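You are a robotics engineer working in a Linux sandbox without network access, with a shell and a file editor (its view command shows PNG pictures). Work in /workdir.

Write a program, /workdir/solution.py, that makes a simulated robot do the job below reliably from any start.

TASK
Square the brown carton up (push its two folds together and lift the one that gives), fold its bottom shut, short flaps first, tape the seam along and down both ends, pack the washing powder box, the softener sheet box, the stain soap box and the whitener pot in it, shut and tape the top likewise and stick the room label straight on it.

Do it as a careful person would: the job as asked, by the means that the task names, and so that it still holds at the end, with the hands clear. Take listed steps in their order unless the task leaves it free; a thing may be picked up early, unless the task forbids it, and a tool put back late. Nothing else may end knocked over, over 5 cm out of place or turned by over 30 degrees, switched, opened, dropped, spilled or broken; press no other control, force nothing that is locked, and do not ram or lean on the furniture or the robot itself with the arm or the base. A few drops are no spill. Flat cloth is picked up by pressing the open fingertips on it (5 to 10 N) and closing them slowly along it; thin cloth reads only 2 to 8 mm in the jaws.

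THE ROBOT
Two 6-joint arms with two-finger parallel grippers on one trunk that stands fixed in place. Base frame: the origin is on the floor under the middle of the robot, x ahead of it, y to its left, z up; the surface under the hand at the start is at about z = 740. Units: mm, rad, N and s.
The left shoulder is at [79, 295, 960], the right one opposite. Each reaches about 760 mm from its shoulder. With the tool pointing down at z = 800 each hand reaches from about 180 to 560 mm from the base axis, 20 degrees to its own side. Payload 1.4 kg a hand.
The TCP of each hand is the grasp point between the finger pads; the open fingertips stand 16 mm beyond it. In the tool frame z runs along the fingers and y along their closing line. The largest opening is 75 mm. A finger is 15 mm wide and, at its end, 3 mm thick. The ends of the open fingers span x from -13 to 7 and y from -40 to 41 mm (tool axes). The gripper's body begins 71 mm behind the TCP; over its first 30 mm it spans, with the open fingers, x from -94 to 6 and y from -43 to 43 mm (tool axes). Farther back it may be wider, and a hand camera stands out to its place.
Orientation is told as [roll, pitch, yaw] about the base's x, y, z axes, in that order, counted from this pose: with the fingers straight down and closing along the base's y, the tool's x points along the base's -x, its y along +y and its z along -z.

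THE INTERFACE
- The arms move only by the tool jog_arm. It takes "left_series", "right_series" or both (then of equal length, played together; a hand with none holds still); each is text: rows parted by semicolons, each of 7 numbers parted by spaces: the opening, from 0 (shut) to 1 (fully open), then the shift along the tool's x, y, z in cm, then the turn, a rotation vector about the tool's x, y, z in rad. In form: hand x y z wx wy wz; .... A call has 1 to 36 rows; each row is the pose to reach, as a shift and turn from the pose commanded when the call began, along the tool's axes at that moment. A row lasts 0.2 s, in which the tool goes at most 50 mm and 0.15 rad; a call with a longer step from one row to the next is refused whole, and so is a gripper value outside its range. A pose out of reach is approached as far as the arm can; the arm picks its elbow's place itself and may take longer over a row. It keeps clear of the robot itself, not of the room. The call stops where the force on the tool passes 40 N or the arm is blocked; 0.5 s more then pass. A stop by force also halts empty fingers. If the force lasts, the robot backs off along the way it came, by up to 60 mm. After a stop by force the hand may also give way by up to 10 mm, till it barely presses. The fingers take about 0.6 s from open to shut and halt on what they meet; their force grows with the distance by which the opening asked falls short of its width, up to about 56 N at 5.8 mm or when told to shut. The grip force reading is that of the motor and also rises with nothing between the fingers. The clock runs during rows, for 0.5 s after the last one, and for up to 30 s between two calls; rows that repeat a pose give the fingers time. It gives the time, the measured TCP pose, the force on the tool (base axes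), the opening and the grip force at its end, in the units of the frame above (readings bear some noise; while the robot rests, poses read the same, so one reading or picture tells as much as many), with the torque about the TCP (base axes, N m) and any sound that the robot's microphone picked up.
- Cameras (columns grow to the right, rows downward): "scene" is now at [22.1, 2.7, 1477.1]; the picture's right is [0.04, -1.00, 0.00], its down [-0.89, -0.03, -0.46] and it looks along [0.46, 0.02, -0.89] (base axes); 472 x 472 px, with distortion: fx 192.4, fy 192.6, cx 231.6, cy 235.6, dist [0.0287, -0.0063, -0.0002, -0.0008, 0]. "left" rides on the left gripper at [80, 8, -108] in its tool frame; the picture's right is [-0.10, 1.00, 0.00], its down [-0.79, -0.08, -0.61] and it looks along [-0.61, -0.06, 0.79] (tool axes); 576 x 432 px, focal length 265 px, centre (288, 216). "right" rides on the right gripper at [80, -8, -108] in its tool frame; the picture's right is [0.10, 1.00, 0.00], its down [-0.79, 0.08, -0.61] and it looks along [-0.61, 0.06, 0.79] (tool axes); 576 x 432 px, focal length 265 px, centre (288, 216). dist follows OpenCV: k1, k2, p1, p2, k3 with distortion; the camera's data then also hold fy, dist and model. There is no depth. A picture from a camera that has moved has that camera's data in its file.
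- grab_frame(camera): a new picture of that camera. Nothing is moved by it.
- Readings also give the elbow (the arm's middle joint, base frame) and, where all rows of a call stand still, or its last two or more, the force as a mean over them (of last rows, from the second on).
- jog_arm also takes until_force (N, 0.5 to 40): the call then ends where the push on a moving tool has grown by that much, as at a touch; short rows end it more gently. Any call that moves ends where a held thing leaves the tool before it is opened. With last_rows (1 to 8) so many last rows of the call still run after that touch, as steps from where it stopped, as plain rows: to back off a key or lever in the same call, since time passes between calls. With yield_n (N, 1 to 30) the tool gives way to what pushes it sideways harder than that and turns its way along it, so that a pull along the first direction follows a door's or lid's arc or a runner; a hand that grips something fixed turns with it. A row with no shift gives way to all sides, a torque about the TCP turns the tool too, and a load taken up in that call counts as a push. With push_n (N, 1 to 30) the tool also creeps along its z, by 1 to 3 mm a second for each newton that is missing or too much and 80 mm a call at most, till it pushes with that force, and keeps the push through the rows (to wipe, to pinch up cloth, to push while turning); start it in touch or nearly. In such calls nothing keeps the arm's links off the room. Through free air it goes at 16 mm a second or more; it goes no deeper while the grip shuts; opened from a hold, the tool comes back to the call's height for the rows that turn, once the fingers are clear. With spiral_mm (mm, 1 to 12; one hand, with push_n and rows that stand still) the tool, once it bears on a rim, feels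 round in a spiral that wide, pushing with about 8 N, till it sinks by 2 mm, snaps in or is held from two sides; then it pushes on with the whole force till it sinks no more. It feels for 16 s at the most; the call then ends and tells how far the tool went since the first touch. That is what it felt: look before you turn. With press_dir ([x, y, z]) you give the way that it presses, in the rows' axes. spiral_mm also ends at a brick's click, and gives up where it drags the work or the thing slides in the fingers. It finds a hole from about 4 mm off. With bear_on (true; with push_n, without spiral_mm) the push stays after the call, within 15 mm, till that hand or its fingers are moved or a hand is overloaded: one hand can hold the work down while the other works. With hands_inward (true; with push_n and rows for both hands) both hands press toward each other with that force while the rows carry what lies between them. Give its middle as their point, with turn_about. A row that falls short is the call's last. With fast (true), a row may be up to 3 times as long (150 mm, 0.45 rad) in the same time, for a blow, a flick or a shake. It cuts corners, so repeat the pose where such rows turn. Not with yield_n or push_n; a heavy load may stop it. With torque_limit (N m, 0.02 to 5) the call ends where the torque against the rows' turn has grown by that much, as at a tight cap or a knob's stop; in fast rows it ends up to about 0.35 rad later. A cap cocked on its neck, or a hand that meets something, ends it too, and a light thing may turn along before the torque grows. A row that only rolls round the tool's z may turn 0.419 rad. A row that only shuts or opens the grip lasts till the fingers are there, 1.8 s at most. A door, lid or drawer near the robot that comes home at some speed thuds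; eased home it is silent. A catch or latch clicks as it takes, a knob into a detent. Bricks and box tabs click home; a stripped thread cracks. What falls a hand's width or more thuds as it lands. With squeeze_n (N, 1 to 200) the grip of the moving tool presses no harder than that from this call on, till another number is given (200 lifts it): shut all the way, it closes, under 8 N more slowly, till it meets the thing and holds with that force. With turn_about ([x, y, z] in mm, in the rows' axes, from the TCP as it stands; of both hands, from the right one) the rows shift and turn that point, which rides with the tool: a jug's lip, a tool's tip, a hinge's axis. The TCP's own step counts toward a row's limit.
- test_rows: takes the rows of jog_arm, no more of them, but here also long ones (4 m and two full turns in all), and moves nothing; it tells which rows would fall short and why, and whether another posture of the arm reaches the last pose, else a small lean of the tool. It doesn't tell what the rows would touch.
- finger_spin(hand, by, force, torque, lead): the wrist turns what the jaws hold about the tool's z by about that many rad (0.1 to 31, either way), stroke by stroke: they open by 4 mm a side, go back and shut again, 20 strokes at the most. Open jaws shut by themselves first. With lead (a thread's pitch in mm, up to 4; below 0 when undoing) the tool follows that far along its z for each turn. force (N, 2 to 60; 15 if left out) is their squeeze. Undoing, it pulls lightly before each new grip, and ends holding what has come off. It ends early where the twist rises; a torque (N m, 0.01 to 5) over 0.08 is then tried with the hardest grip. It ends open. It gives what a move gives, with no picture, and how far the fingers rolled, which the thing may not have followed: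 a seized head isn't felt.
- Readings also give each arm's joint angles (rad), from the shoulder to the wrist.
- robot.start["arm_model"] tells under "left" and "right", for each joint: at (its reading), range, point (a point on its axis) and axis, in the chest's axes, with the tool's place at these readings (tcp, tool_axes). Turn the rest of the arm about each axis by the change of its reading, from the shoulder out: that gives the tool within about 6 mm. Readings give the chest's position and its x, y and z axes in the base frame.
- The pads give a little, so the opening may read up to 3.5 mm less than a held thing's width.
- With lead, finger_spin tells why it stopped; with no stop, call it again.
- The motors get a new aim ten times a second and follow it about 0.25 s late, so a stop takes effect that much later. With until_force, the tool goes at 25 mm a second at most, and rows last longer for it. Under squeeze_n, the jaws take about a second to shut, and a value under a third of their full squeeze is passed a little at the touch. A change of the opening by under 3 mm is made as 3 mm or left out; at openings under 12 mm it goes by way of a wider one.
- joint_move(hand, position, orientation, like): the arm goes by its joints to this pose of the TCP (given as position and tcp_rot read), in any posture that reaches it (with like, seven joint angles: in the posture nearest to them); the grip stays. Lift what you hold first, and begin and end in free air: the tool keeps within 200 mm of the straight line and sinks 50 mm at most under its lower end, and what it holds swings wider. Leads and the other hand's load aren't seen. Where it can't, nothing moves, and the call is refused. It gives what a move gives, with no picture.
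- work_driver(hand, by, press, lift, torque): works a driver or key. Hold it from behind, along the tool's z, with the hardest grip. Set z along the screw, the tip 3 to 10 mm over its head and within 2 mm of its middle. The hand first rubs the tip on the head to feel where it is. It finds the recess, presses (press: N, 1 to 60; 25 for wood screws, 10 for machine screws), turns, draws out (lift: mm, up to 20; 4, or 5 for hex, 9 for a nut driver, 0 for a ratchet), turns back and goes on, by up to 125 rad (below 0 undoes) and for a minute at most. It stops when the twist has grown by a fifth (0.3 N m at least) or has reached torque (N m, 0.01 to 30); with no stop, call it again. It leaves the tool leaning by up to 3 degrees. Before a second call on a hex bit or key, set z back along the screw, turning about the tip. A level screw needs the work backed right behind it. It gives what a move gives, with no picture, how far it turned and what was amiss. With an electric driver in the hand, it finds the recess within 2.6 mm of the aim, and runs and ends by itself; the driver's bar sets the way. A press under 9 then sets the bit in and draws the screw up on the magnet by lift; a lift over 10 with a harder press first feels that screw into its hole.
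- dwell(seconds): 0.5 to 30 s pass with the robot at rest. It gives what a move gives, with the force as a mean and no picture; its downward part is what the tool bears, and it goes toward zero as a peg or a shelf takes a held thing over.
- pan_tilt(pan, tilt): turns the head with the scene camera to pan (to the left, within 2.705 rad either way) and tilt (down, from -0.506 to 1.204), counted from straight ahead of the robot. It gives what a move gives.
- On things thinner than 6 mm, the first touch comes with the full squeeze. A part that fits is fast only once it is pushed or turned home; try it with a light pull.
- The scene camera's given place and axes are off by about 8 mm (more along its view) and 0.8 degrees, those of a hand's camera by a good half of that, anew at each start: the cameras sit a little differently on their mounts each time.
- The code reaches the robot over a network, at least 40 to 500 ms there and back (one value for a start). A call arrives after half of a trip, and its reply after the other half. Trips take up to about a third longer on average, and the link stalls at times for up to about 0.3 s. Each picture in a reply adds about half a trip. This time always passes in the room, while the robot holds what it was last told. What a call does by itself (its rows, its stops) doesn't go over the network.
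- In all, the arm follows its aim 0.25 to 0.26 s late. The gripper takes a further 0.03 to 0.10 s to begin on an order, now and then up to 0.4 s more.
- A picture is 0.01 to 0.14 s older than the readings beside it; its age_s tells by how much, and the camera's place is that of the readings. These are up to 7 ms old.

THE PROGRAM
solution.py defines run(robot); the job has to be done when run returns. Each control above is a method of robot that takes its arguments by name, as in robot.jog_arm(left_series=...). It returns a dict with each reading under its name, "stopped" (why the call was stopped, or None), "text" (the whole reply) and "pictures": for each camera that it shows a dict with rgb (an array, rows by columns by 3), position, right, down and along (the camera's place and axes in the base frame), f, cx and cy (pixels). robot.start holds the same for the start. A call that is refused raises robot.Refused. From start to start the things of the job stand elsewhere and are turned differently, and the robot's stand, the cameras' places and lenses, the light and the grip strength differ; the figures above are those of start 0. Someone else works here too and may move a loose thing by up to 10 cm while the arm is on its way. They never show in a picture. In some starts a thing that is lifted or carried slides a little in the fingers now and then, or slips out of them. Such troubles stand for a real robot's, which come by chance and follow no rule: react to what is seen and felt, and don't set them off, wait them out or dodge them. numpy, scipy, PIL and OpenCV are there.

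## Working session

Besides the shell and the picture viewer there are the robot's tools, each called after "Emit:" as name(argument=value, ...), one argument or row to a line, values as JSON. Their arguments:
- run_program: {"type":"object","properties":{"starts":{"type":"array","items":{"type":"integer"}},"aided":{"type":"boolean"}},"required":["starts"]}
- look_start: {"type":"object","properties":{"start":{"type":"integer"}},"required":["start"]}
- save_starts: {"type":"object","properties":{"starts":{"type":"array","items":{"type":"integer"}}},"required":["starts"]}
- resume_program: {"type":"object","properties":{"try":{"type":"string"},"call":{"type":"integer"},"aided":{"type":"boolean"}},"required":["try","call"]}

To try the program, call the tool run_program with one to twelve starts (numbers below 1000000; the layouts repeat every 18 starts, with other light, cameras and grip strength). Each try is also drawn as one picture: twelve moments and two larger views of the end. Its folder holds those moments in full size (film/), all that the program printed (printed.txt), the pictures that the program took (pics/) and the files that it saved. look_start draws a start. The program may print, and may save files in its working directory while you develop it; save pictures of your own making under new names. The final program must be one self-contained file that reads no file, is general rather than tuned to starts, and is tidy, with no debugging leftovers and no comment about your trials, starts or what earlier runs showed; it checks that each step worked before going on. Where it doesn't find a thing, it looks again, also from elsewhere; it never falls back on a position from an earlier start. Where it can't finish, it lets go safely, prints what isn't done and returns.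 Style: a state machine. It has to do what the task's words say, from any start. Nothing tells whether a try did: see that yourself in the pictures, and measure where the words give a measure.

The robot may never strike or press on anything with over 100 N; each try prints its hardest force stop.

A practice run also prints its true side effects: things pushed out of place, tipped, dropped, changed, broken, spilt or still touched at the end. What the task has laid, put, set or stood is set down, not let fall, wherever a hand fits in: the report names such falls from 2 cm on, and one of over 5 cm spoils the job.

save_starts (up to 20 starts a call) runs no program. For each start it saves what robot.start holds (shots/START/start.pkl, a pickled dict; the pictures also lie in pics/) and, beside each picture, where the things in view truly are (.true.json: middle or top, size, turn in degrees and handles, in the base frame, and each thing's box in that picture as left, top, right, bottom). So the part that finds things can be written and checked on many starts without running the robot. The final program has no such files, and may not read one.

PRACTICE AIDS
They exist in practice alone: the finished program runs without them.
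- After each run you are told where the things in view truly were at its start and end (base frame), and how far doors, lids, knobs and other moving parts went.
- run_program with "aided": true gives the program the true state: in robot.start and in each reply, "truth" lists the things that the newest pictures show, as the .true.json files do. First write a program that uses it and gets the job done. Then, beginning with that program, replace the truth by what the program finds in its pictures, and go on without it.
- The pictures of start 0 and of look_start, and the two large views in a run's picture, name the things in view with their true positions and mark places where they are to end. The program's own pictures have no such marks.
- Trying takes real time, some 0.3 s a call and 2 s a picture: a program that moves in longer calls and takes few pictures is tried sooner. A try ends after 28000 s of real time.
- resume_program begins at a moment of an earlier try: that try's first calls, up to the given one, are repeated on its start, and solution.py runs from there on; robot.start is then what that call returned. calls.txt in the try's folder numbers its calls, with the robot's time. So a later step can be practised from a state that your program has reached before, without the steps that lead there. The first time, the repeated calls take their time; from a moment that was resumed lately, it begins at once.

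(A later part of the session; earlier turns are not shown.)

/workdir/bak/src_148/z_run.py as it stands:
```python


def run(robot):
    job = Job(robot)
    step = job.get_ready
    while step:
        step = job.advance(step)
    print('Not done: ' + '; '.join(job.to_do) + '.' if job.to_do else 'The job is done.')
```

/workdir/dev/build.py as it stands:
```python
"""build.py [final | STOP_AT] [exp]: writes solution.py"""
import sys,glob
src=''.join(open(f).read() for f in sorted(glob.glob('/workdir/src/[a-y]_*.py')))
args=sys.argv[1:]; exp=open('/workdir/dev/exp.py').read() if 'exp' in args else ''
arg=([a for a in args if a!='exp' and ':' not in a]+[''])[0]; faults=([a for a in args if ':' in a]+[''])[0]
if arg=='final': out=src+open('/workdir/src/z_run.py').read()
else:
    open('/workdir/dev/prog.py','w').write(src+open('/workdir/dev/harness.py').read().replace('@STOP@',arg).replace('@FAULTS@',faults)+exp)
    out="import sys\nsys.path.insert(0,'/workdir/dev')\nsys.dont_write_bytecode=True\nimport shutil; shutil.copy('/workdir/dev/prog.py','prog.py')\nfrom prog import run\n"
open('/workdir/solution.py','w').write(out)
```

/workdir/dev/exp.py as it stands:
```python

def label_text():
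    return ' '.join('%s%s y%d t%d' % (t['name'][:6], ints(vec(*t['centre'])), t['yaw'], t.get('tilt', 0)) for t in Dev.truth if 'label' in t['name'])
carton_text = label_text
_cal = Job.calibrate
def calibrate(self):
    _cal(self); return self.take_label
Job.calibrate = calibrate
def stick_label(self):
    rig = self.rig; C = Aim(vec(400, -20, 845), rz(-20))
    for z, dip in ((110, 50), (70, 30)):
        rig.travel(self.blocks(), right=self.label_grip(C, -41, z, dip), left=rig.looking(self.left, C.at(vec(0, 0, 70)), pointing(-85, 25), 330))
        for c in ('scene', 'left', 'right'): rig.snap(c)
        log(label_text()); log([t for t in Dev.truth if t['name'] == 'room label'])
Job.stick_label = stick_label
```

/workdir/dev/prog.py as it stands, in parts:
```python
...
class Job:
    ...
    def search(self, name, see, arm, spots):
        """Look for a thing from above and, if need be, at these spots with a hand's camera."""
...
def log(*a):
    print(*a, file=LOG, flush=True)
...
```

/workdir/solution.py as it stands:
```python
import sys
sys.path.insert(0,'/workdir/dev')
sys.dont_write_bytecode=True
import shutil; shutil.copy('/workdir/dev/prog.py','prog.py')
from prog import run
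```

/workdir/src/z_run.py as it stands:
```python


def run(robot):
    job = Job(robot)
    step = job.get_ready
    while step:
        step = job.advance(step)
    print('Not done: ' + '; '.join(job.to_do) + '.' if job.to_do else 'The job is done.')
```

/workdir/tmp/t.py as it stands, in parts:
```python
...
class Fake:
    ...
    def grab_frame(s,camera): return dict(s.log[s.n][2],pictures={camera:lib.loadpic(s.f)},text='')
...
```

```bash
cd /workdir; grep -n grab_frame runs/148_start127/calls.txt | awk '{split($1,a,":"); printf "%s ", a[2]}'; echo; grep -o "tip_over@[0-9]*" runs/151_*/marks.txt; awk '/== [0-9]+ tip_over/{p=1} /== [0-9]+ turn_upright/{p=0} p' runs/151_start127/log.txt | cut -c1-200
```

```text
5 7 8 11 13 15 17 19 24 26 29 31 33 35 37 38 47 55 57 59 61 63 65 67 69 72 74 76 78 80 82 84 86 88 89 91 93 103 104 129 136 145 192 208 210 211 213 217 221 261 294 314 320 340 346 366 372 392 398 418 425 441 442 445 447 464 465 467 485 486 488 506 507 509 526 527 529 535 536 576 611 613 614 616 626 627 629 635 639 678 711 713 726 727 729 737 762 781 
runs/151_start120/marks.txt:tip_over@311
runs/151_start127/marks.txt:tip_over@288
runs/151_start135/marks.txt:tip_over@317
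== 288 tip_over clock 564
  # 290 ['taken']
   fit see_carto:1381 [-1.7 -2.3  0.3  0. ] 85 / 121 mid(381,-29,864) bBf=90 fBf=90 lBf=90 lw=87 rBf=93
   seen [381.4 -33.4 863. ] yaw -1.3 corner 87.2 [90,90,90,90] 
291 tip_over:1960 l[328,109,927] e[-2,0,-4] r1 w2 F2 r[321,-174,927] e[-2,-1,-4] r1 w2 F5 mid(381,-29,864) bBf=90 fBf=90 lBf=90 lw=87 rBf=93
292 tip_over:1961 l[321,80,853] e[-8,1,-8] r4 w2 F5 r[310,-140,854] e[-14,3,-7] r5 w2 F3 mid(381,-29,864) bBf=90 fBf=90 lBf=90 lw=87 rBf=93
293 tip_over:1962 l[329,59,861] e[0,0,0] r0 w2 F7 r[318,-122,858] e[-6,1,-3] r1 w2 F5 mid(381,-29,864) bBf=90 fBf=90 lBf=90 lw=87 rBf=93
294 tip_over:1962 l[331,59,861] e[2,1,0] r0 w2 F6 r[330,-123,863] e[2,0,0] r0 w2 F5 mid(381,-29,864) bBf=90 fBf=90 lBf=90 lw=87 rBf=93
295 tip_over:1965 l[326,45,862] e[-1,-3,1] r1 w2 F9 r[318,-112,861] e[-6,2,-1] r1 w2 F6 mid(383,-29,864) bBf=90 fBf=90 lBf=90 lw=87 rBf=93
296 tip_over:1965 l[326,45,891] e[-2,-3,0] r1 w2 F7 r[324,-112,890] e[-5,1,-2] r1 w2 F7 mid(383,-26,881) bBf=90 fBf=90 lBf=90 lw=87 rBf=93
297 tip_over:1965 l[328,45,922] e[-2,-3,1] r1 w2 F6 r[330,-113,922] e[1,1,0] r1 w2 F7 mid(379,-25,897) bBf=90 fBf=90 lBf=90 lw=87 rBf=92
298 tip_over:1965 l[327,45,938] e[-2,-3,-2] r1 w2 F7 r[326,-113,941] e[0,1,-1] r0 w2 F6 mid(370,-27,904) bBf=90 fBf=90 lBf=90 lw=87 rBf=92
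299 tip_over:1965 l[327,45,959] e[-3,-3,-2] r1 w2 F6 r[324,-112,960] e[-1,1,-1] r0 w2 F6 mid(327,-28,902) bBf=90 fBf=90 lBf=90 lw=87 rBf=91
300 tip_over:1965 l[324,43,961] e[-4,-2,-1] r1 w2 F5 r[313,-114,960] e[-4,2,-2] r1 w2 F7 mid(321,-29,902) bBf=90 fBf=90 lBf=90 lw=87 rBf=91
301 tip_over:1965 l[296,44,955] e[-3,-2,1] r1 w2 F5 r[287,-114,954] e[-4,3,-1] r1 w2 F5 mid(284,-28,854) bBf=90 fBf=90 lBf=90 lw=87 rBf=91
302 tip_over:1965 l[307,42,946] e[-6,-3,4] r2 w2 F6 r[304,-115,944] e[-2,2,1] r1 w2 F5 mid(293,-30,853) bBf=90 fBf=90 lBf=90 lw=87 rBf=91
303 tip_over:1965 l[344,41,946] e[-4,-4,9] r3 w2 F7 r[337,-115,944] e[1,1,5] r1 w2 F7 mid(313,-29,858) bBf=90 fBf=90 lBf=90 lw=87 rBf=91
304 tip_over:1965 l[375,41,934] e[-3,-4,7] r3 w2 F7 r[367,-116,933] e[1,0,4] r1 w2 F6 mid(329,-30,861) bBf=90 fBf=90 lBf=90 lw=87 rBf=91
305 tip_over:1965 l[406,41,921] e[-2,-4,8] r2 w2 F7 r[399,-117,925] e[3,-1,8] r1 w2 F9 mid(348,-28,861) bBf=90 fBf=90 lBf=90 lw=87 rBf=91
306 tip_over:1965 l[433,41,898] e[-2,-4,2] r1 w2 F6 r[421,-116,900] e[-1,0,3] r1 w2 F7 mid(356,-24,854) bBf=90 fBf=90 lBf=90 lw=87 rBf=90
307 tip_over:1967 l[432,50,904] e[-1,-1,-4] r0 w2 F7 r[424,-121,905] e[1,0,-3] r0 w2 F6 mid(424,-26,791) bBf=90 fBf=90 lBf=90 lw=87 rBf=90
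308 tip_over:1968 l[438,119,915] e[3,3,-4] r1 w2 F6 r[426,-189,916] e[5,-4,-2] r1 w2 F5 mid(424,-26,790) bBf=90 fBf=90 lBf=90 lw=87 rBf=90
== 309 check_turn clock 602
  # 310 ['taken']
   fit see_carto:1381 [ 7.9  7.5 -0.3 -0. ] 37 / 87 mid(424,-26,790) y-4 t90 bBf=90 fBf=90 lw=87
   seen [437.9 -27.5 853.3] yaw -3.3 corner 90.0 [0,0,0,0] 
   fit see_carto:1381 [ 3.5  6.6 -4.  -0. ] 36 / 53 mid(424,-26,790) y-4 t90 bBf=90 fBf=90 lw=87
   seen [423.5 -28.4 792. ] yaw -4.0 corner 90.0 [0,0,0,0] 
== 310 hold_far_flap clock 602
  # 312 ['taken']
   fit see_carto:1381 [0.6 0.7 0.4 0. ] 37 / 51 mid(424,-26,790) y-4 t90 bBf=90 fBf=90 lw=87
   seen [424.  -27.7 792. ] yaw -3.7 corner 90.0 [0,0,0,0] 
313 pinch_far:1401 r[539,-25,965] e[-3,-2,0] r1 w60 F6 mid(424,-26,790) y-4 t90 bBf=90 fBf=90 lw=87 rBf=90
314 pinch_far:1402 r[536,-19,904] e[-5,1,-9] r2 w60 F13 mid(424,-26,790) y-4 t90 bBf=90 fBf=90 lBf=90 lw=87 rBf=90
315 pinch_far:1403 r[530,-20,869] e[-7,0,-14] r3 w60 F14 mid(424,-26,790) y-4 t90 bBf=90 fBf=90 lBf=90 lw=87 rBf=90
316 pinch_far:1403 r[540,-18,891] e[-1,2,0] r0 w60 F1 mid(424,-26,790) y-4 t90 bBf=90 fBf=90 lBf=90 lw=87 rBf=90
317 pinch_fla:1407 r[541,-18,892] e[-1,2,0] r1 w2 F6 mid(413,-27,792) y-4 t90 bBf=90 fBf=90 lBf=90 lw=87 rBf=90 rtf=-6
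318 look_into:2037 l[329,-6,1023] e[-3,-1,0] r0 w75 F12 mid(413,-27,791) y-4 t90 bBf=90 fBf=90 lw=87 rBf=90 rtf=-6
  # 319 ['taken']
  # 320 ['taken']
   fit see_carto:1381 [-7.1 -3.7 -1.2  0.   4. ] 74 / 116 mid(413,-27,791) y-4 t90 bBf=90 fBf=90 lBf=90 lw=87 rBf=90 rtf=-6
   seen [416.9 -31.4 792. ] yaw -4.8 corner 90.0 [4,0,0,0] 
== 320 bend_near_flap_out clock 622
321 bend_near:2017 l[353,8,945] e[6,-9,0] r2 w2 F4 mid(413,-27,791) y-4 t90 bBf=90 fBf=90 lBf=90 lw=87 rBf=90 rtf=-6
322 bend_near:2018 l[336,22,889] e[-5,5,-8] r3 w2 F10 mid(413,-27,791) y-4 t90 bBf=90 fBf=90 lBf=90 lw=87 rBf=90 rtf=-6
323 work_agai:1513 r[541,-16,890] e[0,2,-1] r1 w2 F12 l[318,20,891] e[-2,1,-5] r1 w2 F10 mid(414,-25,793) y-4 t90 bBf=90 fBf=90 lBf=90 lw=87 rBf=90 rtf=-5
324 work_agai:1513 r[539,-16,889] e[-2,2,-2] r0 w2 F3 l[304,20,891] e[1,-1,-7] r1 w2 F11 mid(412,-25,793) y-4 t90 bBf=90 fBf=90 lBf=90 ltf=-7 lw=87 rBf=90 rtf=-6
325 work_agai:1513 r[534,-18,890] e[-7,0,-1] r1 w2 F11 l[290,19,886] e[7,-5,-8] r1 w2 F11 mid(405,-26,791) y-4 t90 bBf=90 fBf=90 lBf=90 ltf=-12 lw=87 rBf=90 rtf=-9
326 work_agai:1513 r[531,-18,890] e[-10,-1,-1] r2 w2 F12 l[271,19,879] e[9,-7,-7] r2 w2 F13 mid(401,-27,790) y-4 t90 bBf=90 fBf=90 lBf=90 ltf=-28 lw=87 rBf=90 rtf=-10
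327 work_agai:1513 r[530,-17,890] e[-11,0,-1] r2 w2 F9 l[256,19,868] e[10,-9,-3] r3 w2 F11 mid(400,-27,790) y-4 t90 bBf=90 fBf=90 lBf=90 ltf=-48 lw=87 rBf=90 rtf=-11
328 work_agai:1513 r[531,-16,890] e[-10,2,-1] r2 w2 F9 l[247,23,851] e[9,-9,0] r3 w2 F8 mid(401,-24,790) y-4 t90 bBf=90 fBf=90 lBf=90 ltf=-71 lw=87 rBf=90 rtf=-10
329 work_agai:1513 r[530,-15,890] e[-10,3,-1] r2 w2 F2 l[246,24,830] e[6,-10,0] r3 w2 F7 mid(401,-24,790) y-4 t90 bBf=90 fBf=90 lBf=90 ltf=-96 lw=87 rBf=90 rtf=-10
330 work_agai:1513 r[530,-15,890] e[-10,3,-1] r2 w2 F2 l[246,24,829] e[6,-11,0] r3 w2 F7 mid(401,-23,790) y-4 t90 bBf=90 fBf=90 lBf=90 ltf=-98 lw=87 rBf=90 rtf=-10
331 bend_near:2022 dwell  mid(401,-23,790) y-4 t90 bBf=90 fBf=90 lBf=89 ltf=-99 lw=87 rBf=90 rtf=-10
332 bend_near:2023 l[279,23,945] e[-2,-1,0] r1 w2 F9 mid(400,-23,795) y-4 t90 bBf=90 fBf=90 lBf=89 ltf=-56 lw=87 rBf=90 rtf=-7
333 let_go_of:1428 r[527,-15,886] e[-3,0,-4] r1 w30 F10 mid(406,-24,790) y-4 t90 bBf=90 fBf=90 lBf=89 ltf=-56 lw=87 rBf=89
334 let_go_of:1429 r[546,-76,947] e[11,1,15] r4 w30 F12 mid(406,-24,790) y-4 t90 bBf=90 fBf=90 lBf=89 ltf=-56 lw=87 rBf=89
336 look_into:2037 l[312,-5,1019] e[-2,1,-3] r1 w75 F9 mid(406,-24,790) y-4 t90 bBf=90 fBf=90 lBf=89 ltf=-56 lw=87
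  # 337 ['taken']
  # 338 ['taken']
   fit see_carto:1381 [-1.5  0.3 -1.  -0.   3.2] 49 / 91 mid(406,-24,790) y-4 t90 bBf=90 fBf=90 lBf=89 ltf=-56 lw=87
   seen [405.1 -28.3 792. ] yaw -5.8 corner 90.0 [-52,0,0,0] 
== 338 pick_good clock 654
  # 341 ['taken']
   fit see_good:2064 [497.2 235.  -40.5   0. ] 6 / 8 wash[496,240,760]y-41t0 soft[551,305,757]y-41t0 stai[577,402,757]y-41t0 whit[643,346,764]y-41t0
   good wash [497.2 235.  -40.5] ([496.0, 240.0, 760.0], -41.0)
   fit see_good:2064 [556.  300.9 -40.1  -0. ] 5 / 8 wash[496,240,760]y-41t0 soft[551,305,757]y-41t0 stai[577,402,757]y-41t0 whit[643,346,764]y-41t0
   good soft [556.  300.9 -40.1] ([551.0, 305.0, 757.0], -41.0)
   fit see_good:2064 [581.4 394.7  50.   -0. ] 6 / 6 wash[496,240,760]y-41t0 soft[551,305,757]y-41t0 stai[577,402,757]y-41t0 whit[643,346,764]y-41t0
   good stai [581.4 394.7  50. ] ([577.0, 402.0, 757.0], -41.0)
   fit see_good:2064 [646.4 339.  -91.4   0. ] 90 / 100 wash[496,240,760]y-41t0 soft[551,305,757]y-41t0 stai[577,402,757]y-41t0 whit[643,346,764]y-41t0
   good whit [646.4 339.  -91.4] ([643.0, 346.0, 764.0], -41.0)
342 look_at_g:2140 l[482,243,850] e[-2,-3,0] r0 w75 F9 wash[496,240,760]y-41t0 soft[551,305,757]y-41t0 stai[577,402,757]y-41t0 whit[643,346,764]y-41t0
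  # 343 ['taken']
   fit see_good:2065 [503.9 230.9 -42.1  -5.6] 51 / 58 wash[496,240,760]y-41t0 soft[551,305,757]y-41t0 stai[577,402,757]y-41t0 whit[643,346,764]y-41t0
   good wash [503.9 230.9 -42.1] ([496.0, 240.0, 760.0], -41.0)
344 pick_good:2158 l[508,225,796] e[-3,0,1] r1 w75 F8 wash[496,240,760]y-41t0 soft[551,305,757]y-41t0 stai[577,402,757]y-41t0 whit[643,346,764]y-41t0
345 pick_good:2160 l[512,224,791] e[0,0,6] r1 w75 F4 wash[496,240,760]y-41t0 soft[551,305,757]y-41t0 stai[577,402,757]y-41t0 whit[643,346,764]y-41t0
346 pick_good:2160 l[508,225,760] e[-2,0,3] r1 w75 F3 wash[496,240,760]y-41t0 soft[551,305,757]y-41t0 stai[577,402,757]y-41t0 whit[643,346,764]y-41t0
347 pick_good:2160 l[512,224,760] e[0,-1,4] r1 w75 F9 wash[496,240,760]y-41t0 soft[551,305,757]y-41t0 stai[577,402,757]y-41t0 whit[643,346,764]y-41t0
348 pick_good:2163 l[512,223,760] e[0,-2,4] r1 w51 F7 wash[495,239,760]y-41t0 soft[551,305,757]y-40t0 stai[577,402,757]y-40t0 whit[643,346,764]y-40t0
349 pick_good:2171 l[510,223,820] e[-2,-1,-6] r1 w51 F4 wash[493,240,819]y-41t1 soft[551,305,757]y-40t0 stai[577,402,757]y-40t0 whit[643,346,764]y-40t0
== 349 stow_good clock 681
350 stow_good:2194 l[378,-11,1008] e[-2,1,-3] r1 w51 F14 mid(406,-24,790) y-4 t90 bBf=90 fBf=90 lBf=89 ltf=-56 lw=87
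351 stow_good:2196 l[399,-13,869] e[-3,1,0] r0 w51 F15 mid(406,-24,790) y-4 t90 bBf=90 fBf=90 lBf=89 ltf=-56 lw=87
352 stow_good:2197 l[402,-1,842] e[-3,1,3] r1 w51 F7 mid(406,-24,790) y-4 t90 bBf=90 fBf=90 lBf=89 ltf=-56 lw=87
353 stow_good:2197 l[406,6,816] e[-2,0,4] r0 w51 F6 mid(406,-24,790) y-4 t90 bBf=90 fBf=90 lBf=89 lw=87 rBf=89
354 stow_good:2198 l[406,5,789] e[-2,-1,2] r1 w51 F2 mid(406,-24,790) y-4 t90 bBf=90 fBf=90 lBf=89 lw=87 rBf=89
355 stow_good:2198 l[408,5,774] e[0,-2,1] r1 w51 F3 mid(406,-24,790) y-4 t90 bBf=90 fBf=90 lBf=89 lw=87 rBf=89
356 stow_good:2198 l[406,6,769] e[-1,-2,4] r1 w51 F6 mid(406,-24,790) y-4 t90 bBf=90 fBf=90 lBf=89 lw=87 rBf=89
357 stow_good:2202 l[404,6,767] e[-2,0,-2] r1 w61 F4 mid(406,-21,790) y-5 t90 bBf=90 fBf=90 lBf=89 lw=87 rBf=89
358 stow_good:2203 l[380,-17,1007] e[0,-4,-4] r1 w61 F3 mid(406,-21,790) y-5 t90 bBf=90 fBf=90 lBf=89 ltf=-56 lw=87
== 358 check_good clock 701
359 look_into:2037 l[307,-1,1019] e[-5,4,-4] r2 w75 F9 mid(406,-21,790) y-5 t90 bBf=90 fBf=90 lBf=89 ltf=-56 lw=87
  # 360 ['taken']
  # 361 ['taken']
   fit see_carto:1381 [-0.3  2.6 -0.2 -0.  -1.5] 41 / 94 mid(406,-21,790) y-5 t90 bBf=90 fBf=90 lBf=89 ltf=-56 lw=87
   seen [404.8 -25.7 792. ] yaw -6.0 corner 90.0 [-53,0,0,0] 
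== 361 count_good clock 703
== 361 pick_good clock 703
362 look_at_g:2140 l[542,314,846] e[0,2,2] r0 w75 F3 wash[392,17,762]y-6t3 soft[551,305,757]y-40t0 whit[643,346,764]y-40t0
  # 363 ['taken']
   fit see_good:2065 [558.5 295.8 -42.1  -3.8] 50 / 54 wash[392,17,762]y-6t3 soft[551,305,757]y-40t0 stai[577,402,757]y-40t0 whit[643,346,764]y-40t0
   good soft [558.5 295.8 -42.1] ([551.0, 305.0, 757.0], -40.0)
364 pick_good:2158 l[564,289,792] e[-1,-1,3] r1 w72 F13 wash[392,17,762]y-6t3 soft[551,305,757]y-40t0 stai[577,402,757]y-40t0 whit[643,346,764]y-40t0
365 pick_good:2160 l[567,289,784] e[2,-1,5] r1 w72 F3 wash[392,17,762]y-6t3 soft[551,305,757]y-40t0 stai[577,402,757]y-40t0 whit[643,346,764]y-40t0
366 pick_good:2160 l[562,289,754] e[-3,-2,3] r1 w72 F3 wash[392,17,762]y-6t3 soft[551,305,757]y-40t0 stai[577,402,757]y-40t0 whit[643,346,764]y-40t0
367 pick_good:2160 l[566,289,755] e[0,-2,4] r1 w72 F13 wash[392,17,762]y-6t3 soft[551,305,757]y-40t0 stai[577,402,757]y-40t0 whit[643,346,764]y-40t0
368 pick_good:2163 l[566,289,756] e[-1,-2,5] r1 w49 F7 wash[392,17,762]y-6t3 soft[550,304,757]y-41t0 stai[577,402,757]y-40t0 whit[643,346,764]y-40t0
369 pick_good:2171 l[565,288,815] e[-1,-3,-6] r1 w49 F4 wash[392,17,762]y-6t3 soft[549,304,816]y-41t1 stai[577,402,757]y-40t0 whit[643,346,764]y-40t0
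== 369 stow_good clock 719
370 stow_good:2194 l[378,-37,1002] e[2,-1,-3] r1 w49 F10 mid(406,-21,790) y-5 t90 bBf=90 fBf=90 lBf=89 ltf=-56 lw=87
371 stow_good:2196 l[396,-37,864] e[-2,2,-1] r0 w49 F11 mid(406,-21,790) y-5 t90 bBf=90 fBf=90 lBf=89 ltf=-56 lw=87
372 stow_good:2197 l[397,-49,836] e[-1,0,2] r0 w49 F12 mid(406,-21,790) y-5 t90 bBf=90 fBf=90 lBf=89 ltf=-56 lw=87 rBf=89
373 stow_good:2197 l[399,-58,812] e[1,0,4] r0 w49 F2 mid(406,-21,790) y-5 t90 bBf=90 fBf=90 lBf=89 lw=87 rBf=89
374 stow_good:2197 l[401,-60,811] e[4,-1,6] r1 w49 F2 mid(406,-21,790) y-5 t90 bBf=90 fBf=90 lBf=89 lw=87 rBf=89
375 stow_good:2198 l[395,-56,786] e[0,2,5] r0 w49 F2 mid(406,-21,790) y-5 t90 bBf=90 fBf=90 lBf=89 ltf=-56 lw=87 rBf=89
376 stow_good:2198 l[394,-55,767] e[-2,4,0] r1 w49 F3 mid(406,-21,790) y-5 t90 bBf=90 fBf=90 lBf=89 ltf=-56 lw=87 rBf=89
377 stow_good:2198 l[397,-57,763] e[-2,5,4] r1 w49 F12 mid(406,-21,790) y-5 t90 bBf=90 fBf=90 lBf=89 ltf=-56 lw=87 rBf=89
378 stow_good:2202 l[397,-58,760] e[0,-1,-3] r0 w59 F3 mid(406,-21,790) y-5 t90 bBf=90 fBf=90 lBf=89 ltf=-56 lw=87 rBf=89
379 stow_good:2203 l[378,-36,1004] e[1,-1,-1] r0 w59 F3 mid(406,-21,790) y-5 t90 bBf=90 fBf=90 lBf=89 ltf=-56 lw=87
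== 379 check_good clock 739
380 look_into:2037 l[312,-2,1024] e[0,0,1] r0 w75 F12 mid(406,-21,790) y-5 t90 bBf=90 fBf=90 lBf=89 ltf=-56 lw=87
  # 381 ['taken']
  # 382 ['taken']
   fit see_carto:1381 [-0.9  0.2 -0.5 -0.   2.1] 52 / 96 mid(406,-21,790) y-5 t90 bBf=90 fBf=90 lBf=89 ltf=-56 lw=87
   seen [403.9 -25.5 792. ] yaw -6.4 corner 90.0 [-51,0,0,0] wash[391,18,762]y-6t3 soft[385,-50,759]y-5t3 whit[643,346,764]y-40t0
== 382 count_good clock 742
== 382 pick_good clock 742
383 look_at_g:2140 l[565,381,844] e[-1,4,2] r0 w75 F13 wash[391,18,762]y-6t3 soft[385,-50,759]y-5t3 whit[643,346,764]y-40t0
  # 384 ['taken']
   fit see_good:2065 [583.7 392.1  47.9  -3.7] 28 / 45 wash[391,18,762]y-6t3 soft[385,-50,759]y-5t3 stai[577,402,757]y-40t0 whit[643,346,764]y-40t0
   good stai [583.7 392.1  47.9] ([577.0, 402.0, 757.0], -40.0)
385 pick_good:2158 l[585,395,791] e[-3,-1,2] r0 w69 F14 wash[391,18,762]y-6t3 soft[385,-50,759]y-5t3 stai[577,402,757]y-40t0 whit[643,346,764]y-40t0
386 pick_good:2160 l[589,395,786] e[2,-1,7] r1 w69 F3 wash[391,18,762]y-6t3 soft[385,-50,759]y-5t3 stai[577,402,757]y-40t0 whit[643,346,764]y-40t0
387 pick_good:2160 l[585,394,753] e[-1,-3,3] r1 w69 F3 wash[391,18,762]y-6t3 soft[385,-50,759]y-5t3 stai[577,402,757]y-40t0 whit[643,346,764]y-40t0
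388 pick_good:2160 l[588,396,755] e[1,-2,5] r1 w69 F14 wash[391,18,762]y-6t3 soft[385,-50,759]y-5t3 stai[577,402,757]y-40t0 whit[643,346,764]y-40t0
389 pick_good:2163 l[588,396,755] e[1,-1,5] r1 w46 F6 wash[391,18,762]y-6t3 soft[385,-50,759]y-5t3 stai[578,402,757]y-41t0 whit[643,346,764]y-40t0
390 pick_good:2171 l[585,396,811] e[-3,-2,-9] r1 w46 F5 wash[391,18,762]y-6t3 soft[385,-50,759]y-5t3 stai[573,401,813]y-41t1 whit[643,346,764]y-40t0
== 390 stow_good clock 759
391 stow_good:2194 l[371,-35,991] e[-1,0,-5] r1 w46 F9 mid(406,-21,790) y-5 t90 bBf=90 fBf=90 lBf=89 ltf=-56 lw=87 rBf=89
< truncated lines 147-362 >
...ll-3 f[0,1,-8] true[84,1,8] mid(394,-26,790) y-6 t90 bBf=90 btf=90 fBf=90 ftf=90 lBf=89 ltf=90 lw=87
570 roll:1821 G[82,7,13] b76 roll-2 f[0,0,-9] true[75,11,8] mid(394,-26,790) y-6 t90 bBf=90 btf=90 fBf=90 ftf=90 lBf=89 ltf=90 lw=87
571 roll:1821 G[83,7,14] b74 roll-1 f[-1,-1,-8] true[76,14,7] mid(394,-26,790) y-6 t90 bBf=90 btf=90 fBf=90 ftf=90 lBf=89 ltf=90 lw=87
572 roll:1821 G[79,5,13] b74 roll-1 f[-1,-2,-7] true[72,11,7] mid(394,-26,790) y-6 t90 bBf=90 btf=90 fBf=90 ftf=90 lBf=89 ltf=90 lw=87
573 tape_seam:1884 l[322,-23,878] e[-6,-1,-1] r1 w47 F4 mid(394,-26,790) y-6 t90 btf=90 fBf=90 ftf=90 lBf=89 ltf=90 lw=87 rtf=90
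574 tape_seam:1885 l[327,167,890] e[-2,0,1] r1 w47 F6 mid(394,-26,790) y-6 t90 btf=90 fBf=90 ftf=90 lBf=89 ltf=90 lw=87 rtf=90
  # 576 ['heard: rip']
576 roll:1821 G[58,-2,14] b72 roll-1 f[-1,0,-8] true[50,3,8] mid(394,-26,790) y-6 t90 btf=90 ftf=90 ltf=90 lw=87 rtf=90
  # 577 ['heard: rip']
577 roll:1821 G[35,0,16] b69 roll-1 f[0,1,-10] true[26,3,8] mid(394,-26,790) y-6 t90 btf=90 ftf=90 ltf=90 lw=87 rtf=90
  # 578 ['heard: rip']
578 roll:1821 G[15,1,16] b64 roll-1 f[0,1,-10] true[8,2,7] mid(394,-26,790) y-6 t90 btf=90 ftf=90 lBf=89 ltf=90 lw=87 rtf=90
  # 579 ['heard: rip']
579 roll:1821 G[-5,2,18] b58 roll0 f[0,0,-9] true[-9,3,8] mid(394,-26,790) y-6 t90 btf=90 ftf=90 lBf=89 ltf=90 lw=87 rtf=90
  # 580 ['heard: rip']
580 roll:1821 G[-27,2,19] b53 roll0 f[-1,-1,-8] true[-30,2,8] mid(394,-26,790) y-6 t90 btf=90 ftf=90 lBf=89 ltf=90 lw=87 rtf=90
581 roll:1821 G[-37,0,20] b51 roll0 f[-1,-1,-8] true[-41,0,8] mid(394,-26,790) y-6 t90 btf=90 ftf=90 lBf=89 ltf=90 lw=87 rtf=90
  # 582 ['heard: rip']
582 roll:1821 G[-49,0,21] b49 roll0 f[-2,-1,-7] true[-53,-2,7] mid(394,-26,790) y-6 t90 btf=90 ftf=90 lBf=89 ltf=90 lw=87 rtf=90
  # 583 ['heard: rip']
583 roll:1821 G[-61,0,21] b46 roll0 f[-3,-2,-6] true[-64,-2,7] mid(394,-26,790) y-6 t90 btf=90 ftf=90 lBf=89 ltf=90 lw=87 rtf=90
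584 roll:1821 G[-62,0,21] b46 roll0 f[-3,-3,-6] true[-65,-3,8] mid(394,-26,790) y-6 t90 btf=90 ftf=90 lBf=89 ltf=90 lw=87 rtf=90
  # 585 ['taken']
   fit see_carto:1381 [-2.2 -0.4 -0.8  0. ] 55 / 76 mid(394,-26,790) y-6 t90 btf=90 ftf=90 lBf=89 ltf=90 lw=87 rtf=90
   seen [394.1 -29.8 792. ] yaw -6.5 corner 90.0 [90,90,90,90] wash[371,11,762]y-6t3 soft[373,-56,759]y-6t3 stai[378,-58,785]y-96t3 whit[374,11,798]y-62t3
586 tape_seam:1889 l[456,-42,901] e[-7,-5,7] r2 w2 F10 mid(394,-26,790) y-6 t90 btf=90 fBf=90 ftf=90 ltf=90 lw=87 rBf=89 rtf=90
587 tape_seam:1890 l[454,-41,862] e[-10,-3,3] r2 w2 F3 mid(394,-26,790) y-6 t90 btf=90 fBf=90 ftf=90 ltf=90 lw=87 rBf=89 rtf=90
588 tape_seam:1890 l[449,-33,838] e[-21,2,-4] r3 w2 F19 mid(394,-26,790) y-6 t90 btf=90 fBf=90 ftf=90 ltf=90 lw=87 rBf=89 rtf=90
589 tape_seam:1890 l[449,-34,837] e[-29,4,-4] r5 w2 F20 mid(394,-26,790) y-6 t90 btf=90 fBf=90 ftf=90 ltf=90 lw=87 rBf=89 rtf=90
  # 590 ['heard: rip']
590 roll:1821 G[-75,-3,14] b46 roll-1 f[-2,-2,-6] true[-81,-6,7] mid(394,-26,790) y-6 t90 btf=90 fBf=90 ftf=90 ltf=90 lw=87 rBf=89 rtf=90
591 roll:1821 G[-83,-2,13] b44 roll-1 f[-2,-2,-6] true[-88,-6,6] mid(394,-26,790) y-6 t90 btf=90 fBf=90 ftf=90 ltf=90 lw=87 rBf=89 rtf=90
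  # 592 ['heard: rip']
592 roll:1821 G[-94,1,15] b41 roll0 f[-1,-1,-7] true[-97,-2,8] mid(394,-26,790) y-6 t90 btf=90 fBf=90 ftf=90 ltf=90 lw=87 rBf=89 rtf=90
593 roll:1821 G[-96,0,15] b40 roll0 f[-3,-3,-5] true[-101,-3,6] mid(394,-26,790) y-6 t90 btf=90 fBf=90 ftf=90 ltf=90 lw=87 rBf=89 rtf=90
== 593 tape_near_end clock 1104
594 ease:1808 G[-87,-5,18] b39 roll0 f[3,3,-4] true[-92,-7,10] mid(394,-26,790) y-6 t90 btf=90 fBf=90 ftf=90 ltf=90 lw=87 rBf=89 rtf=90
595 hover:1795 G[-125,4,4] b37 roll-3 f[-3,-3,4] true[-128,0,-3] mid(394,-26,790) y-6 t90 btf=90 fBf=90 ftf=90 ltf=90 lw=87 rBf=89 rtf=90
596 hover:1795 G[-131,-1,9] b36 roll-2 f[0,0,1] true[-134,-5,0] mid(394,-26,790) y-6 t90 btf=90 fBf=90 ftf=90 ltf=90 lw=87 rBf=89 rtf=90
597 hover:1795 G[-129,-15,-39] b35 roll-5 f[-1,0,3] true[-131,-20,-47] mid(394,-26,790) y-6 t90 btf=90 fBf=90 ftf=90 ltf=90 lw=87 rBf=89 rtf=90
598 hover:1798 G[-133,7,-21] b36 roll-2 f[-1,-1,2] true[-136,2,-27] mid(394,-26,790) y-6 t90 btf=90 fBf=90 ftf=90 ltf=90 lw=87 rBf=89 rtf=90
599 hover:1798 G[-133,1,-27] b36 roll-2 f[-1,0,1] true[-137,-2,-34] mid(394,-26,790) y-6 t90 btf=90 fBf=90 ftf=90 ltf=90 lw=87 rBf=89 rtf=90
  # 600 ['heard: rip']
600 press_on:1801 l[447,-33,838] e[-17,5,-6] r3 w2 F16 G[-124,0,-25] b36 roll-1 f[5,3,-1] true[-127,-2,-31] mid(394,-26,790) y-6 t90 btf=90 fBf=90 ftf=90 ltf=90 lw=87 rBf=89 rtf=90
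601 press_on:1802 l[443,-32,835] e[-21,5,-9] r4 w2 F18 G[-124,-1,-30] b36 roll-1 f[10,3,-1] true[-126,-1,-34] mid(394,-26,790) y-6 t90 btf=90 fBf=90 ftf=90 ltf=90 lw=87 rBf=89 rtf=90
  # 602 ['heard: rip, snap, rip']
602 roll:1821 l[443,-33,835] e[-20,5,-9] r4 w2 F20 G[-122,-10,-49] b36 roll-4 f[7,0,1] true[-126,-11,-55] mid(394,-26,790) y-6 t90 btf=90 fBf=90 ftf=90 ltf=90 lw=87 rBf=89 rtf=90
603 tape_near:1907 l[443,-33,835] e[-20,5,-9] r4 w2 F19 G[-122,-3,-50] b36 roll-4 f[6,-1,3] true[-127,-7,-58] mid(394,-26,790) y-6 t90 btf=90 fBf=90 ftf=90 ltf=90 lw=87 rBf=89 rtf=90
604 tape_near:1907 l[443,-32,835] e[-20,5,-9] r4 w2 F19 G[-122,-1,-52] b36 roll-4 f[5,-2,4] true[-126,-3,-59] mid(394,-26,790) y-6 t90 btf=90 fBf=90 ftf=90 ltf=90 lw=87 rBf=89 rtf=90
  # 605 ['heard: snap, rip']
605 tape_near:1907 l[443,-32,835] e[-20,5,-9] r4 w2 F18 G[-122,5,-43] b39 roll-2 f[7,0,1] true[-126,3,-48] mid(394,-26,790) y-6 t90 btf=90 fBf=90 ftf=90 ltf=90 lw=87 rBf=89 rtf=90
606 tape_near:1911 l[449,-35,839] e[-15,3,-5] r3 w2 F11 G[-130,-4,-60] b39 roll-3 f[-3,-3,5] true[-136,-9,-70] mid(394,-26,790) y-6 t90 btf=90 fBf=90 ftf=90 ltf=90 lw=87 rBf=89 rtf=90
  # 607 ['heard: snap']
607 tape_near:1913 G[-137,9,53] b64 roll0 f[-1,-2,0] true[-150,2,49] mid(394,-26,790) y-6 t90 btf=90 fBf=90 ftf=90 ltf=90 lw=87 rBf=89 rtf=90
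608 tape_near:1915 l[461,-44,910] e[-3,-6,6] r2 w2 F3 mid(394,-26,790) y-6 t90 btf=90 fBf=90 ftf=90 ltf=90 lw=87 rBf=89 rtf=90
== 609 lay_gun_down clock 1128
611 lay_gun_d:1739 G[163,-351,28] b-93 roll-87 f[0,1,-1] true[191,-348,35] F(399,50,790) L(284,-15,790) y-6 t90 btf=90 fBf=90 ftf=90 ltf=90 lw=87 rtf=90
612 lay_gun_d:1740 G[161,-349,-52] b-69 roll-87 f[1,1,-1] true[189,-346,-43] F(399,50,790) L(284,-15,790) y-6 t90 btf=90 fBf=90 ftf=90 ltf=90 lw=87 rtf=90
613 lay_gun_d:1741 G[155,-353,-82] b48 roll-88 f[2,1,-2] true[183,-350,-75] F(399,50,790) L(284,-15,790) y-6 t90 btf=90 fBf=90 ftf=90 ltf=90 lw=87 rtf=90
614 let_go_of:1651 r[368,-518,747] e[0,-1,-1] r1 w60 F4 F(399,50,790) L(284,-15,790) y-6 t90 btf=90 fBf=90 ftf=90 ltf=90 lw=87 rtf=90
615 let_go_of:1652 r[369,-517,847] e[2,-1,-1] r1 w60 F3 F(399,50,790) L(284,-15,790) y-6 t90 btf=90 fBf=90 ftf=90 ltf=90 lw=87 rtf=90
== 615 after_taping clock 1146
== 615 return_gun clock 1146
  # 617 ['taken']
   fit see_gun:1612 [ 401.7 -474.8   48.6] 95 / 130 F(399,50,790) L(284,-15,790) y-6 t90 btf=90 fBf=90 ftf=90 lBf=89 ltf=90 lw=87 rtf=90
618 grip_gun:1635 r[365,-544,833] e[1,-1,2] r0 w75 F8 F(399,50,790) L(284,-15,790) y-6 t90 btf=90 fBf=90 ftf=90 ltf=90 lw=87 rtf=90
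  # 619 ['taken']
   fit see_gun:1612 [ 386.9 -474.6   47.4] 108 / 202 F(399,50,790) L(284,-15,790) y-6 t90 btf=90 fBf=90 ftf=90 ltf=90 lw=87 rtf=90
620 grip_gun:1640 r[346,-542,782] e[-1,1,0] r1 w60 F3 F(399,50,790) L(284,-15,790) y-6 t90 btf=90 fBf=90 ftf=90 lBf=89 ltf=90 lw=87 rtf=90
621 grip_gun:1641 r[347,-542,757] e[-1,0,0] r1 w60 F3 F(399,50,790) L(284,-15,790) y-6 t90 btf=90 fBf=90 ftf=90 lBf=89 ltf=90 lw=87 rtf=90
622 grip_gun:1642 r[349,-543,756] e[1,-1,0] r1 w22 F4 F(399,50,790) L(284,-15,790) y-6 t90 btf=90 fBf=90 ftf=90 lBf=89 ltf=90 lw=87 rtf=90
623 drag_gun:1661 r[358,-505,756] e[-7,-1,0] r2 w22 F10 F(399,50,790) L(284,-15,790) y-6 t90 btf=90 fBf=90 ftf=90 ltf=90 lw=87 rtf=90
624 drag_gun:1662 r[358,-503,757] e[-7,0,0] r1 w22 F10 F(399,50,790) L(284,-15,790) y-6 t90 btf=90 fBf=90 ftf=90 ltf=90 lw=87 rtf=90
625 drag_gun:1662 r[362,-502,756] e[-8,2,0] r2 w22 F10 F(399,50,790) L(284,-15,790) y-6 t90 btf=90 fBf=90 ftf=90 ltf=90 lw=87 rtf=90
626 drag_gun:1662 r[365,-503,757] e[-7,2,0] r1 w22 F10 F(399,50,790) L(284,-15,790) y-6 t90 btf=90 fBf=90 ftf=90 ltf=90 lw=87 rtf=90
627 let_go_of:1651 r[363,-502,756] e[-2,1,-1] r1 w60 F2 F(399,50,790) L(284,-15,790) y-6 t90 btf=90 fBf=90 ftf=90 ltf=90 lw=87 rtf=90
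628 let_go_of:1652 r[365,-503,853] e[-1,0,-4] r1 w60 F3 F(399,50,790) L(284,-15,790) y-6 t90 btf=90 fBf=90 ftf=90 ltf=90 lw=87 rtf=90
== 628 straighten_carton clock 1170
  # 630 ['taken']
   fit see_carto:1381 [-1.  -0.6  0.1  0. ] 78 / 112 F(399,50,790) y-6 t90 
   seen [393.2 -30.4 792. ] yaw -6.5 corner 90.0 [90,90,90,90] wash[372,11,762]y-6t3 soft[373,-56,759]y-6t3 stai[378,-58,785]y-96t3 whit[375,11,798]y-62t3
== 630 take_label clock 1176
  # 631 ['taken']
   fit see_label:2280 [ 678.6 -442.8   -6.1] 7 / 9 F(399,50,790) y-6 t90 room l[680,-435,815] y-94 t0 [814,816]
633 take_labe:2308 r[603,-433,889] e[-1,2,-1] r1 w50 F3 mid(394,-26,790) y-6 t90 room l[680,-435,815] y-94 t0 [814,816]
  # 634 ['taken']
   fit take_labe:2310 [ 665.3 -452.6   -5.8   -1.9] 59 / 65 mid(394,-26,790) y-6 t90 room l[680,-435,815] y-94 t0 [814,816]
635 take_labe:2315 r[582,-442,815] e[-4,3,-8] r2 w50 F4 mid(394,-26,790) y-6 t90 room l[680,-435,815] y-94 t0 [814,816]
636 take_labe:2316 r[599,-445,817] e[3,0,4] r1 w50 F7 mid(394,-26,790) y-6 t90 room l[680,-435,815] y-94 t0 [814,816]
637 take_labe:2316 r[610,-447,817] e[2,0,6] r1 w50 F8 mid(394,-26,790) y-6 t90 room l[680,-435,815] y-94 t0 [814,816]
638 take_labe:2316 r[621,-449,815] e[1,-1,7] r1 w50 F8 mid(394,-26,790) y-6 t90 room l[680,-435,815] y-94 t0 [814,816]
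639 take_labe:2317 r[621,-448,811] e[1,-1,2] r0 w14 F6 mid(394,-26,790) y-6 t90 room l[680,-435,815] y-94 t0 [814,816]
640 take_labe:2320 r[625,-449,820] e[5,-2,11] r2 w0 F7 mid(394,-26,790) y-6 t90 room l[683,-435,823] y-94 t0 [815,830]
641 take_labe:2321 r[615,-447,892] e[-1,0,-6] r1 w0 F7 mid(394,-26,790) y-6 t90 room l[662,-432,868] y-94 t39 [835,901]
  # 642 ['taken']
643 take_labe:2325 r[474,-445,932] e[0,3,-6] r1 w0 F7 mid(394,-26,790) y-6 t90 room l[520,-436,907] y-93 t40 [873,941]
== 643 stick_label clock 1201
646 stick_lab:2340 r[377,0,941] e[-3,-2,-4] r1 w0 F2 mid(394,-26,790) y-6 t90 room l[405,2,912] y-95 t43 [875,948]
647 stick_lab:2341 r[376,0,924] e[-3,-1,-1] r1 w0 F4 mid(394,-26,790) y-6 t90 room l[404,3,893] y-95 t45 [856,931]
648 stick_lab:2341 r[381,2,927] e[-1,0,1] r0 w0 F7 mid(394,-26,790) y-6 t90 room l[409,5,898] y-94 t43 [862,934]
649 stick_lab:2342 r[380,0,912] e[-1,-1,0] r0 w0 F3 mid(394,-26,790) y-6 t90 room l[408,3,883] y-94 t44 [846,919]
650 stick_lab:2342 r[377,1,900] e[0,-1,0] r0 w0 F4 mid(394,-26,790) y-6 t90 room l[409,4,873] y-94 t39 [839,907]
651 stick_lab:2342 r[369,4,885] e[0,0,-1] r0 w0 F3 mid(394,-26,790) y-6 t90 room l[405,6,866] y-94 t29 [839,893]
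652 stick_lab:2342 r[362,3,872] e[1,-1,-1] r0 w0 F3 mid(394,-26,790) y-6 t90 room l[401,5,860] y-94 t20 [839,880]
653 stick_lab:2342 r[356,5,859] e[2,0,0] r0 w0 F4 mid(394,-26,790) y-6 t90 room l[397,6,853] y-94 t8 [839,866]
654 stick_lab:2342 r[354,5,851] e[4,0,5] r1 w0 F6 mid(393,-27,790) y-6 t90 room l[395,5,849] y-95 t0 [839,858]
655 stick_lab:2346 l[413,-5,896] e[-5,-2,6] r2 w2 F9 mid(393,-27,790) y-6 t90 room l[394,4,849] y-95 t1 [840,858]
656 stick_lab:2347 l[413,-5,867] e[-5,-2,7] r2 w2 F4 mid(393,-27,790) y-6 t90 room l[394,4,849] y-95 t1 [840,858]
657 stick_lab:2347 l[415,-5,849] e[-7,-3,4] r2 w2 F4 mid(393,-27,790) y-6 t90 room l[394,4,849] y-95 t1 [840,858]
658 stick_lab:2347 l[415,-3,842] e[-9,-2,3] r1 w2 F6 mid(393,-27,790) y-6 t90 room l[394,4,849] y-95 t0 [840,858]
659 stick_lab:2347 l[415,-1,840] e[-11,0,4] r1 w2 F12 mid(393,-27,790) y-6 t90 room l[394,4,849] y-95 t0 [840,858]
660 stick_lab:2348 r[352,-3,848] e[0,-8,-2] r2 w14 F6 mid(392,-27,790) y-6 t90 room l[393,4,845] y-95 t0 [840,850]
661 stick_lab:2349 r[319,6,850] e[0,-2,-6] r1 w14 F4 mid(392,-27,790) y-6 t90 room l[392,4,840] y-95 t0 [839,840]
662 stick_lab:2350 l[423,-6,884] e[-3,-5,-2] r2 w2 F3 mid(392,-27,790) y-6 t90 room l[392,5,840] y-95 t0 [840,840]
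664 stick_lab:2352 r[319,14,920] e[2,6,0] r2 w14 F2 mid(392,-27,790) y-6 t90 room l[392,5,840] y-95 t0 [840,840]
== 664 press_label clock 1247
  # 667 ['taken']
   fit see_carto:1381 [-1.2 -0.8 -0.   0. ] 94 / 114 F(397,49,790) y-6 t90 room l[392,5,840] y-95 t0 [840,840]
   seen [391.9 -31.1 792. ] yaw -6.5 corner 90.0 [90,90,90,90] wash[370,10,762]y-6t3 soft[371,-57,759]y-6t3 stai[376,-59,785]y-96t3 whit[373,10,798]y-62t3
   fit see_stuck:2367 [-2.9  2.   1.2] 13 / 14 F(397,49,790) y-6 t90 room l[392,5,840] y-95 t0 [840,840]
669 press_lab:2379 l[387,-2,905] e[-5,-3,5] r2 w44 F10 mid(392,-27,790) y-6 t90 room l[392,5,840] y-95 t0 [840,840]
670 press_lab:2381 l[384,1,865] e[-9,0,3] r1 w44 F2 mid(392,-27,790) y-6 t90 room l[392,5,840] y-95 t0 [840,840]
671 press_lab:2382 l[383,2,839] e[-14,1,1] r2 w44 F11 mid(392,-27,790) y-6 t90 room l[392,5,840] y-95 t0 [839,840]
672 press_lab:2383 l[387,-1,856] e[-6,-1,-6] r1 w44 F3 mid(392,-27,790) y-6 t90 room l[392,5,840] y-95 t0 [840,840]
673 press_lab:2381 l[411,-5,867] e[-4,-4,5] r2 w44 F10 mid(392,-27,790) y-6 t90 room l[392,5,840] y-95 t0 [840,840]
674 press_lab:2382 l[404,1,839] e[-13,-1,2] r2 w44 F13 mid(392,-27,790) y-6 t90 room l[392,5,840] y-95 t0 [840,840]
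675 press_lab:2383 l[410,-3,856] e[-5,-2,-6] r1 w44 F4 mid(392,-27,790) y-6 t90 room l[392,5,840] y-95 t0 [840,840]
676 press_lab:2381 l[431,-6,867] e[-5,-3,5] r1 w44 F11 mid(392,-27,790) y-6 t90 room l[392,5,840] y-95 t0 [840,840]
677 press_lab:2382 l[426,-2,839] e[-14,0,2] r2 w44 F11 mid(392,-27,790) y-6 t90 room l[392,5,840] y-95 t0 [840,840]
678 press_lab:2383 l[432,-6,857] e[-4,-3,-5] r1 w44 F4 mid(392,-27,790) y-6 t90 room l[392,5,840] y-95 t0 [840,840]
679 press_lab:2381 l[363,2,860] e[-8,-1,-2] r2 w44 F7 mid(392,-27,790) y-6 t90 room l[392,5,840] y-95 t0 [840,840]
680 press_lab:2382 l[361,4,839] e[-14,1,-2] r2 w44 F10 mid(392,-27,790) y-6 t90 room l[392,5,840] y-95 t0 [839,840]
681 press_lab:2383 l[365,2,856] e[-5,-1,-6] r1 w44 F4 mid(392,-27,790) y-6 t90 room l[392,5,840] y-95 t0 [840,840]
682 press_lab:2381 l[344,4,859] e[-5,-1,-3] r1 w44 F7 mid(392,-27,790) y-6 t90 room l[392,5,840] y-95 t0 [840,840]
683 press_lab:2382 l[339,8,839] e[-13,3,-2] r2 w44 F8 mid(392,-27,790) y-6 t90 room l[392,5,840] y-95 t0 [840,840]
684 press_lab:2383 l[346,4,859] e[-3,-1,-3] r1 w44 F4 mid(392,-27,790) y-6 t90 room l[392,5,840] y-95 t0 [840,840]
685 press_lab:2384 l[349,-1,912] e[0,-6,2] r2 w44 F2 mid(392,-27,790) y-6 t90 room l[392,5,840] y-95 t0 [840,840]
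  # 688 ['taken']
   fit see_carto:1381 [-0.2  0.5  0.   0. ] 90 / 119 F(397,49,790) y-6 t90 room l[392,5,840] y-95 t0 [840,840]
   seen [391.7 -30.6 792. ] yaw -6.5 corner 90.0 [90,90,90,90] wash[370,10,762]y-6t3 soft[371,-57,759]y-6t3 stai[376,-59,785]y-96t3 whit[373,10,798]y-62t3
   fit see_stuck:2367 [-2.4  1.8  0.4] 14 / 14 F(397,49,790) y-6 t90 room l[392,5,840] y-95 t0 [840,840]
```

```bash
cd /workdir && python dev/build.py final && cat > tmp/tip.py <<'E'
import re,glob
for f in sorted(glob.glob('/workdir/runs/14[36]_*/log.txt')+glob.glob('/workdir/runs/15[1-9]_*/log.txt')):
    o=[]
    for l in open(f):
        if re.match(r'\d+ tip_over:',l):
            L=re.search(r' l\[(.*?)\]',l); R=re.search(r' r\[(.*?)\]',l); m=re.search(r'mid\((.*?)\)',l)
            l_,r_=[list(map(int,x.group(1).split(','))) for x in (L,R)]
            if m:
                c=list(map(int,m.group(1).split(','))); import math
                dx,dz=c[0]-(l_[0]+r_[0])/2,c[2]-(l_[2]+r_[2])/2
                o.append('%d/%d'%(math.hypot(dx,dz),math.degrees(math.atan2(-dz,dx))))
            else: o.append('?')
    if o: print(f.split('/')[3][:3],f.split('start')[1][:-8],' '.join(o[4:17]))
E
python tmp/tip.py
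```

```text
143 72 48/-2 47/10 47/29 48/45 51/74 52/75 52/77 53/83 54/87 56/93 57/101 59/108 56/110
143 73 60/-1 60/13 57/29 57/42 68/90 71/87 102/91 95/94 88/103 82/115 78/129 78/146 113/87
143 74 46/-3 44/14 45/31 46/51 62/103 61/102 61/98 60/99 60/98 61/102 64/109 65/115 59/118
143 75 60/-2 60/8 57/24 57/37 55/68 55/68 55/71 55/73 55/72 55/78 55/86 53/93 54/94
143 77 63/-2 62/7 60/23 59/35 57/77 56/77 58/79 58/76 57/76 57/77 56/85 55/91 54/91
143 78 59/-2 58/8 57/23 55/36 56/71 56/72 56/74 56/75 56/74 56/81 55/87 56/93 54/95
143 82 50/10 49/29 50/45 56/90 56/89 56/88 56/87 56/86 56/90 56/98 57/105 53/104 66/107
143 85 60/-3 58/7 57/21 56/39 55/68 55/71 55/73 55/73 54/72 53/74 54/84 54/90 54/92
143 86 65/-2 64/7 62/20 60/34 57/63 57/64 56/66 57/66 57/66 55/71 54/79 54/85 53/87
143 87 50/-1 49/10 48/28 48/45 50/63 53/83 54/85 55/87 55/87 56/93 57/101 57/106 56/106
143 88 55/-2 53/8 51/27 51/45 54/82 55/82 54/84 55/84 55/84 55/89 55/97 57/105 55/103
146 100 56/-2 54/10 53/27 53/43 57/84 57/85 58/86 57/86 57/86 57/92 58/98 58/108 54/108
146 101 65/0 63/9 61/22 61/36 57/81 57/80 57/78 58/77 58/76 57/77 56/84 56/91 54/91
146 102 62/-2 61/6 60/21 58/38 56/62 56/62 57/65 56/67 55/67 55/74 55/82 54/90 51/90
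146 107 56/7 56/23 56/37 57/84 57/83 56/83 56/81 57/79 56/79 56/85 57/91 54/92 64/96
146 112 58/-2 57/8 55/24 53/38 55/69 54/71 54/71 54/76 55/76 55/83 55/91 55/97 54/96
146 115 64/-1 62/7 60/22 59/36 58/81 58/79 58/80 58/79 57/78 57/80 57/89 55/96 51/95
146 116 47/-2 46/10 44/31 45/46 48/61 49/69 50/72 52/77 53/86 55/95 56/102 59/109 59/111
146 117 53/-3 52/8 49/25 48/39 48/68 49/71 49/73 51/76 49/76 49/81 50/91 50/99 51/100
146 94 58/-1 56/8 54/26 54/39 55/77 55/78 55/78 55/79 55/79 55/83 55/88 55/97 53/98
146 97 61/-1 59/8 56/25 56/38 56/65 56/66 57/67 57/72 56/76 56/82 56/91 55/100 53/98
146 98 46/-4 45/9 45/30 46/49 49/68 49/69 50/70 52/75 53/86 54/95 56/102 58/109 57/111
146 99 57/-1 56/5 54/25 53/39 55/88 55/87 55/86 55/83 55/83 55/84 55/91 55/98 52/98
151 120 58/-2 58/6 55/21 55/34 52/63 53/64 53/67 52/68 53/71 51/76 51/84 51/92 54/93
151 127 61/-2 58/9 55/26 56/39 57/88 58/87 100/94 92/97 91/107 83/120 82/131 84/147 113/92
151 135 59/-2 57/8 56/24 55/39 55/53 55/62 55/66 55/70 56/76 56/82 57/90 56/97 54/98
```

```bash
cd /workdir && cat > solution.py <<'E'
def run(robot):
    r=robot.grab_frame(camera='scene')
    for t in r['truth']:
        if t['name'] in ('brown carton','brown carton back wall','brown carton left wall','brown carton right wall'): print(t['name'],t['centre'])
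    s=robot.start
    print(s['left_position'],s['right_position'])
E
sed -n 294,314p runs/148_start127/calls.txt | tr '\n' ' '
```

```text
294 576.7 s grab_frame 295 581.6 s jog_arm 296 582.9 s jog_arm 297 584.0 s jog_arm 298 585.1 s jog_arm 299 586.6 s jog_arm 300 588.1 s jog_arm 301 589.6 s jog_arm 302 591.1 s jog_arm 303 592.7 s jog_arm 304 594.2 s jog_arm 305 595.7 s jog_arm 306 597.2 s jog_arm 307 598.7 s jog_arm 308 600.2 s jog_arm 309 601.7 s jog_arm 310 603.2 s jog_arm 311 604.7 s jog_arm 312 606.0 s jog_arm 313 611.0 s jog_arm 314 611.1 s grab_frame 
```

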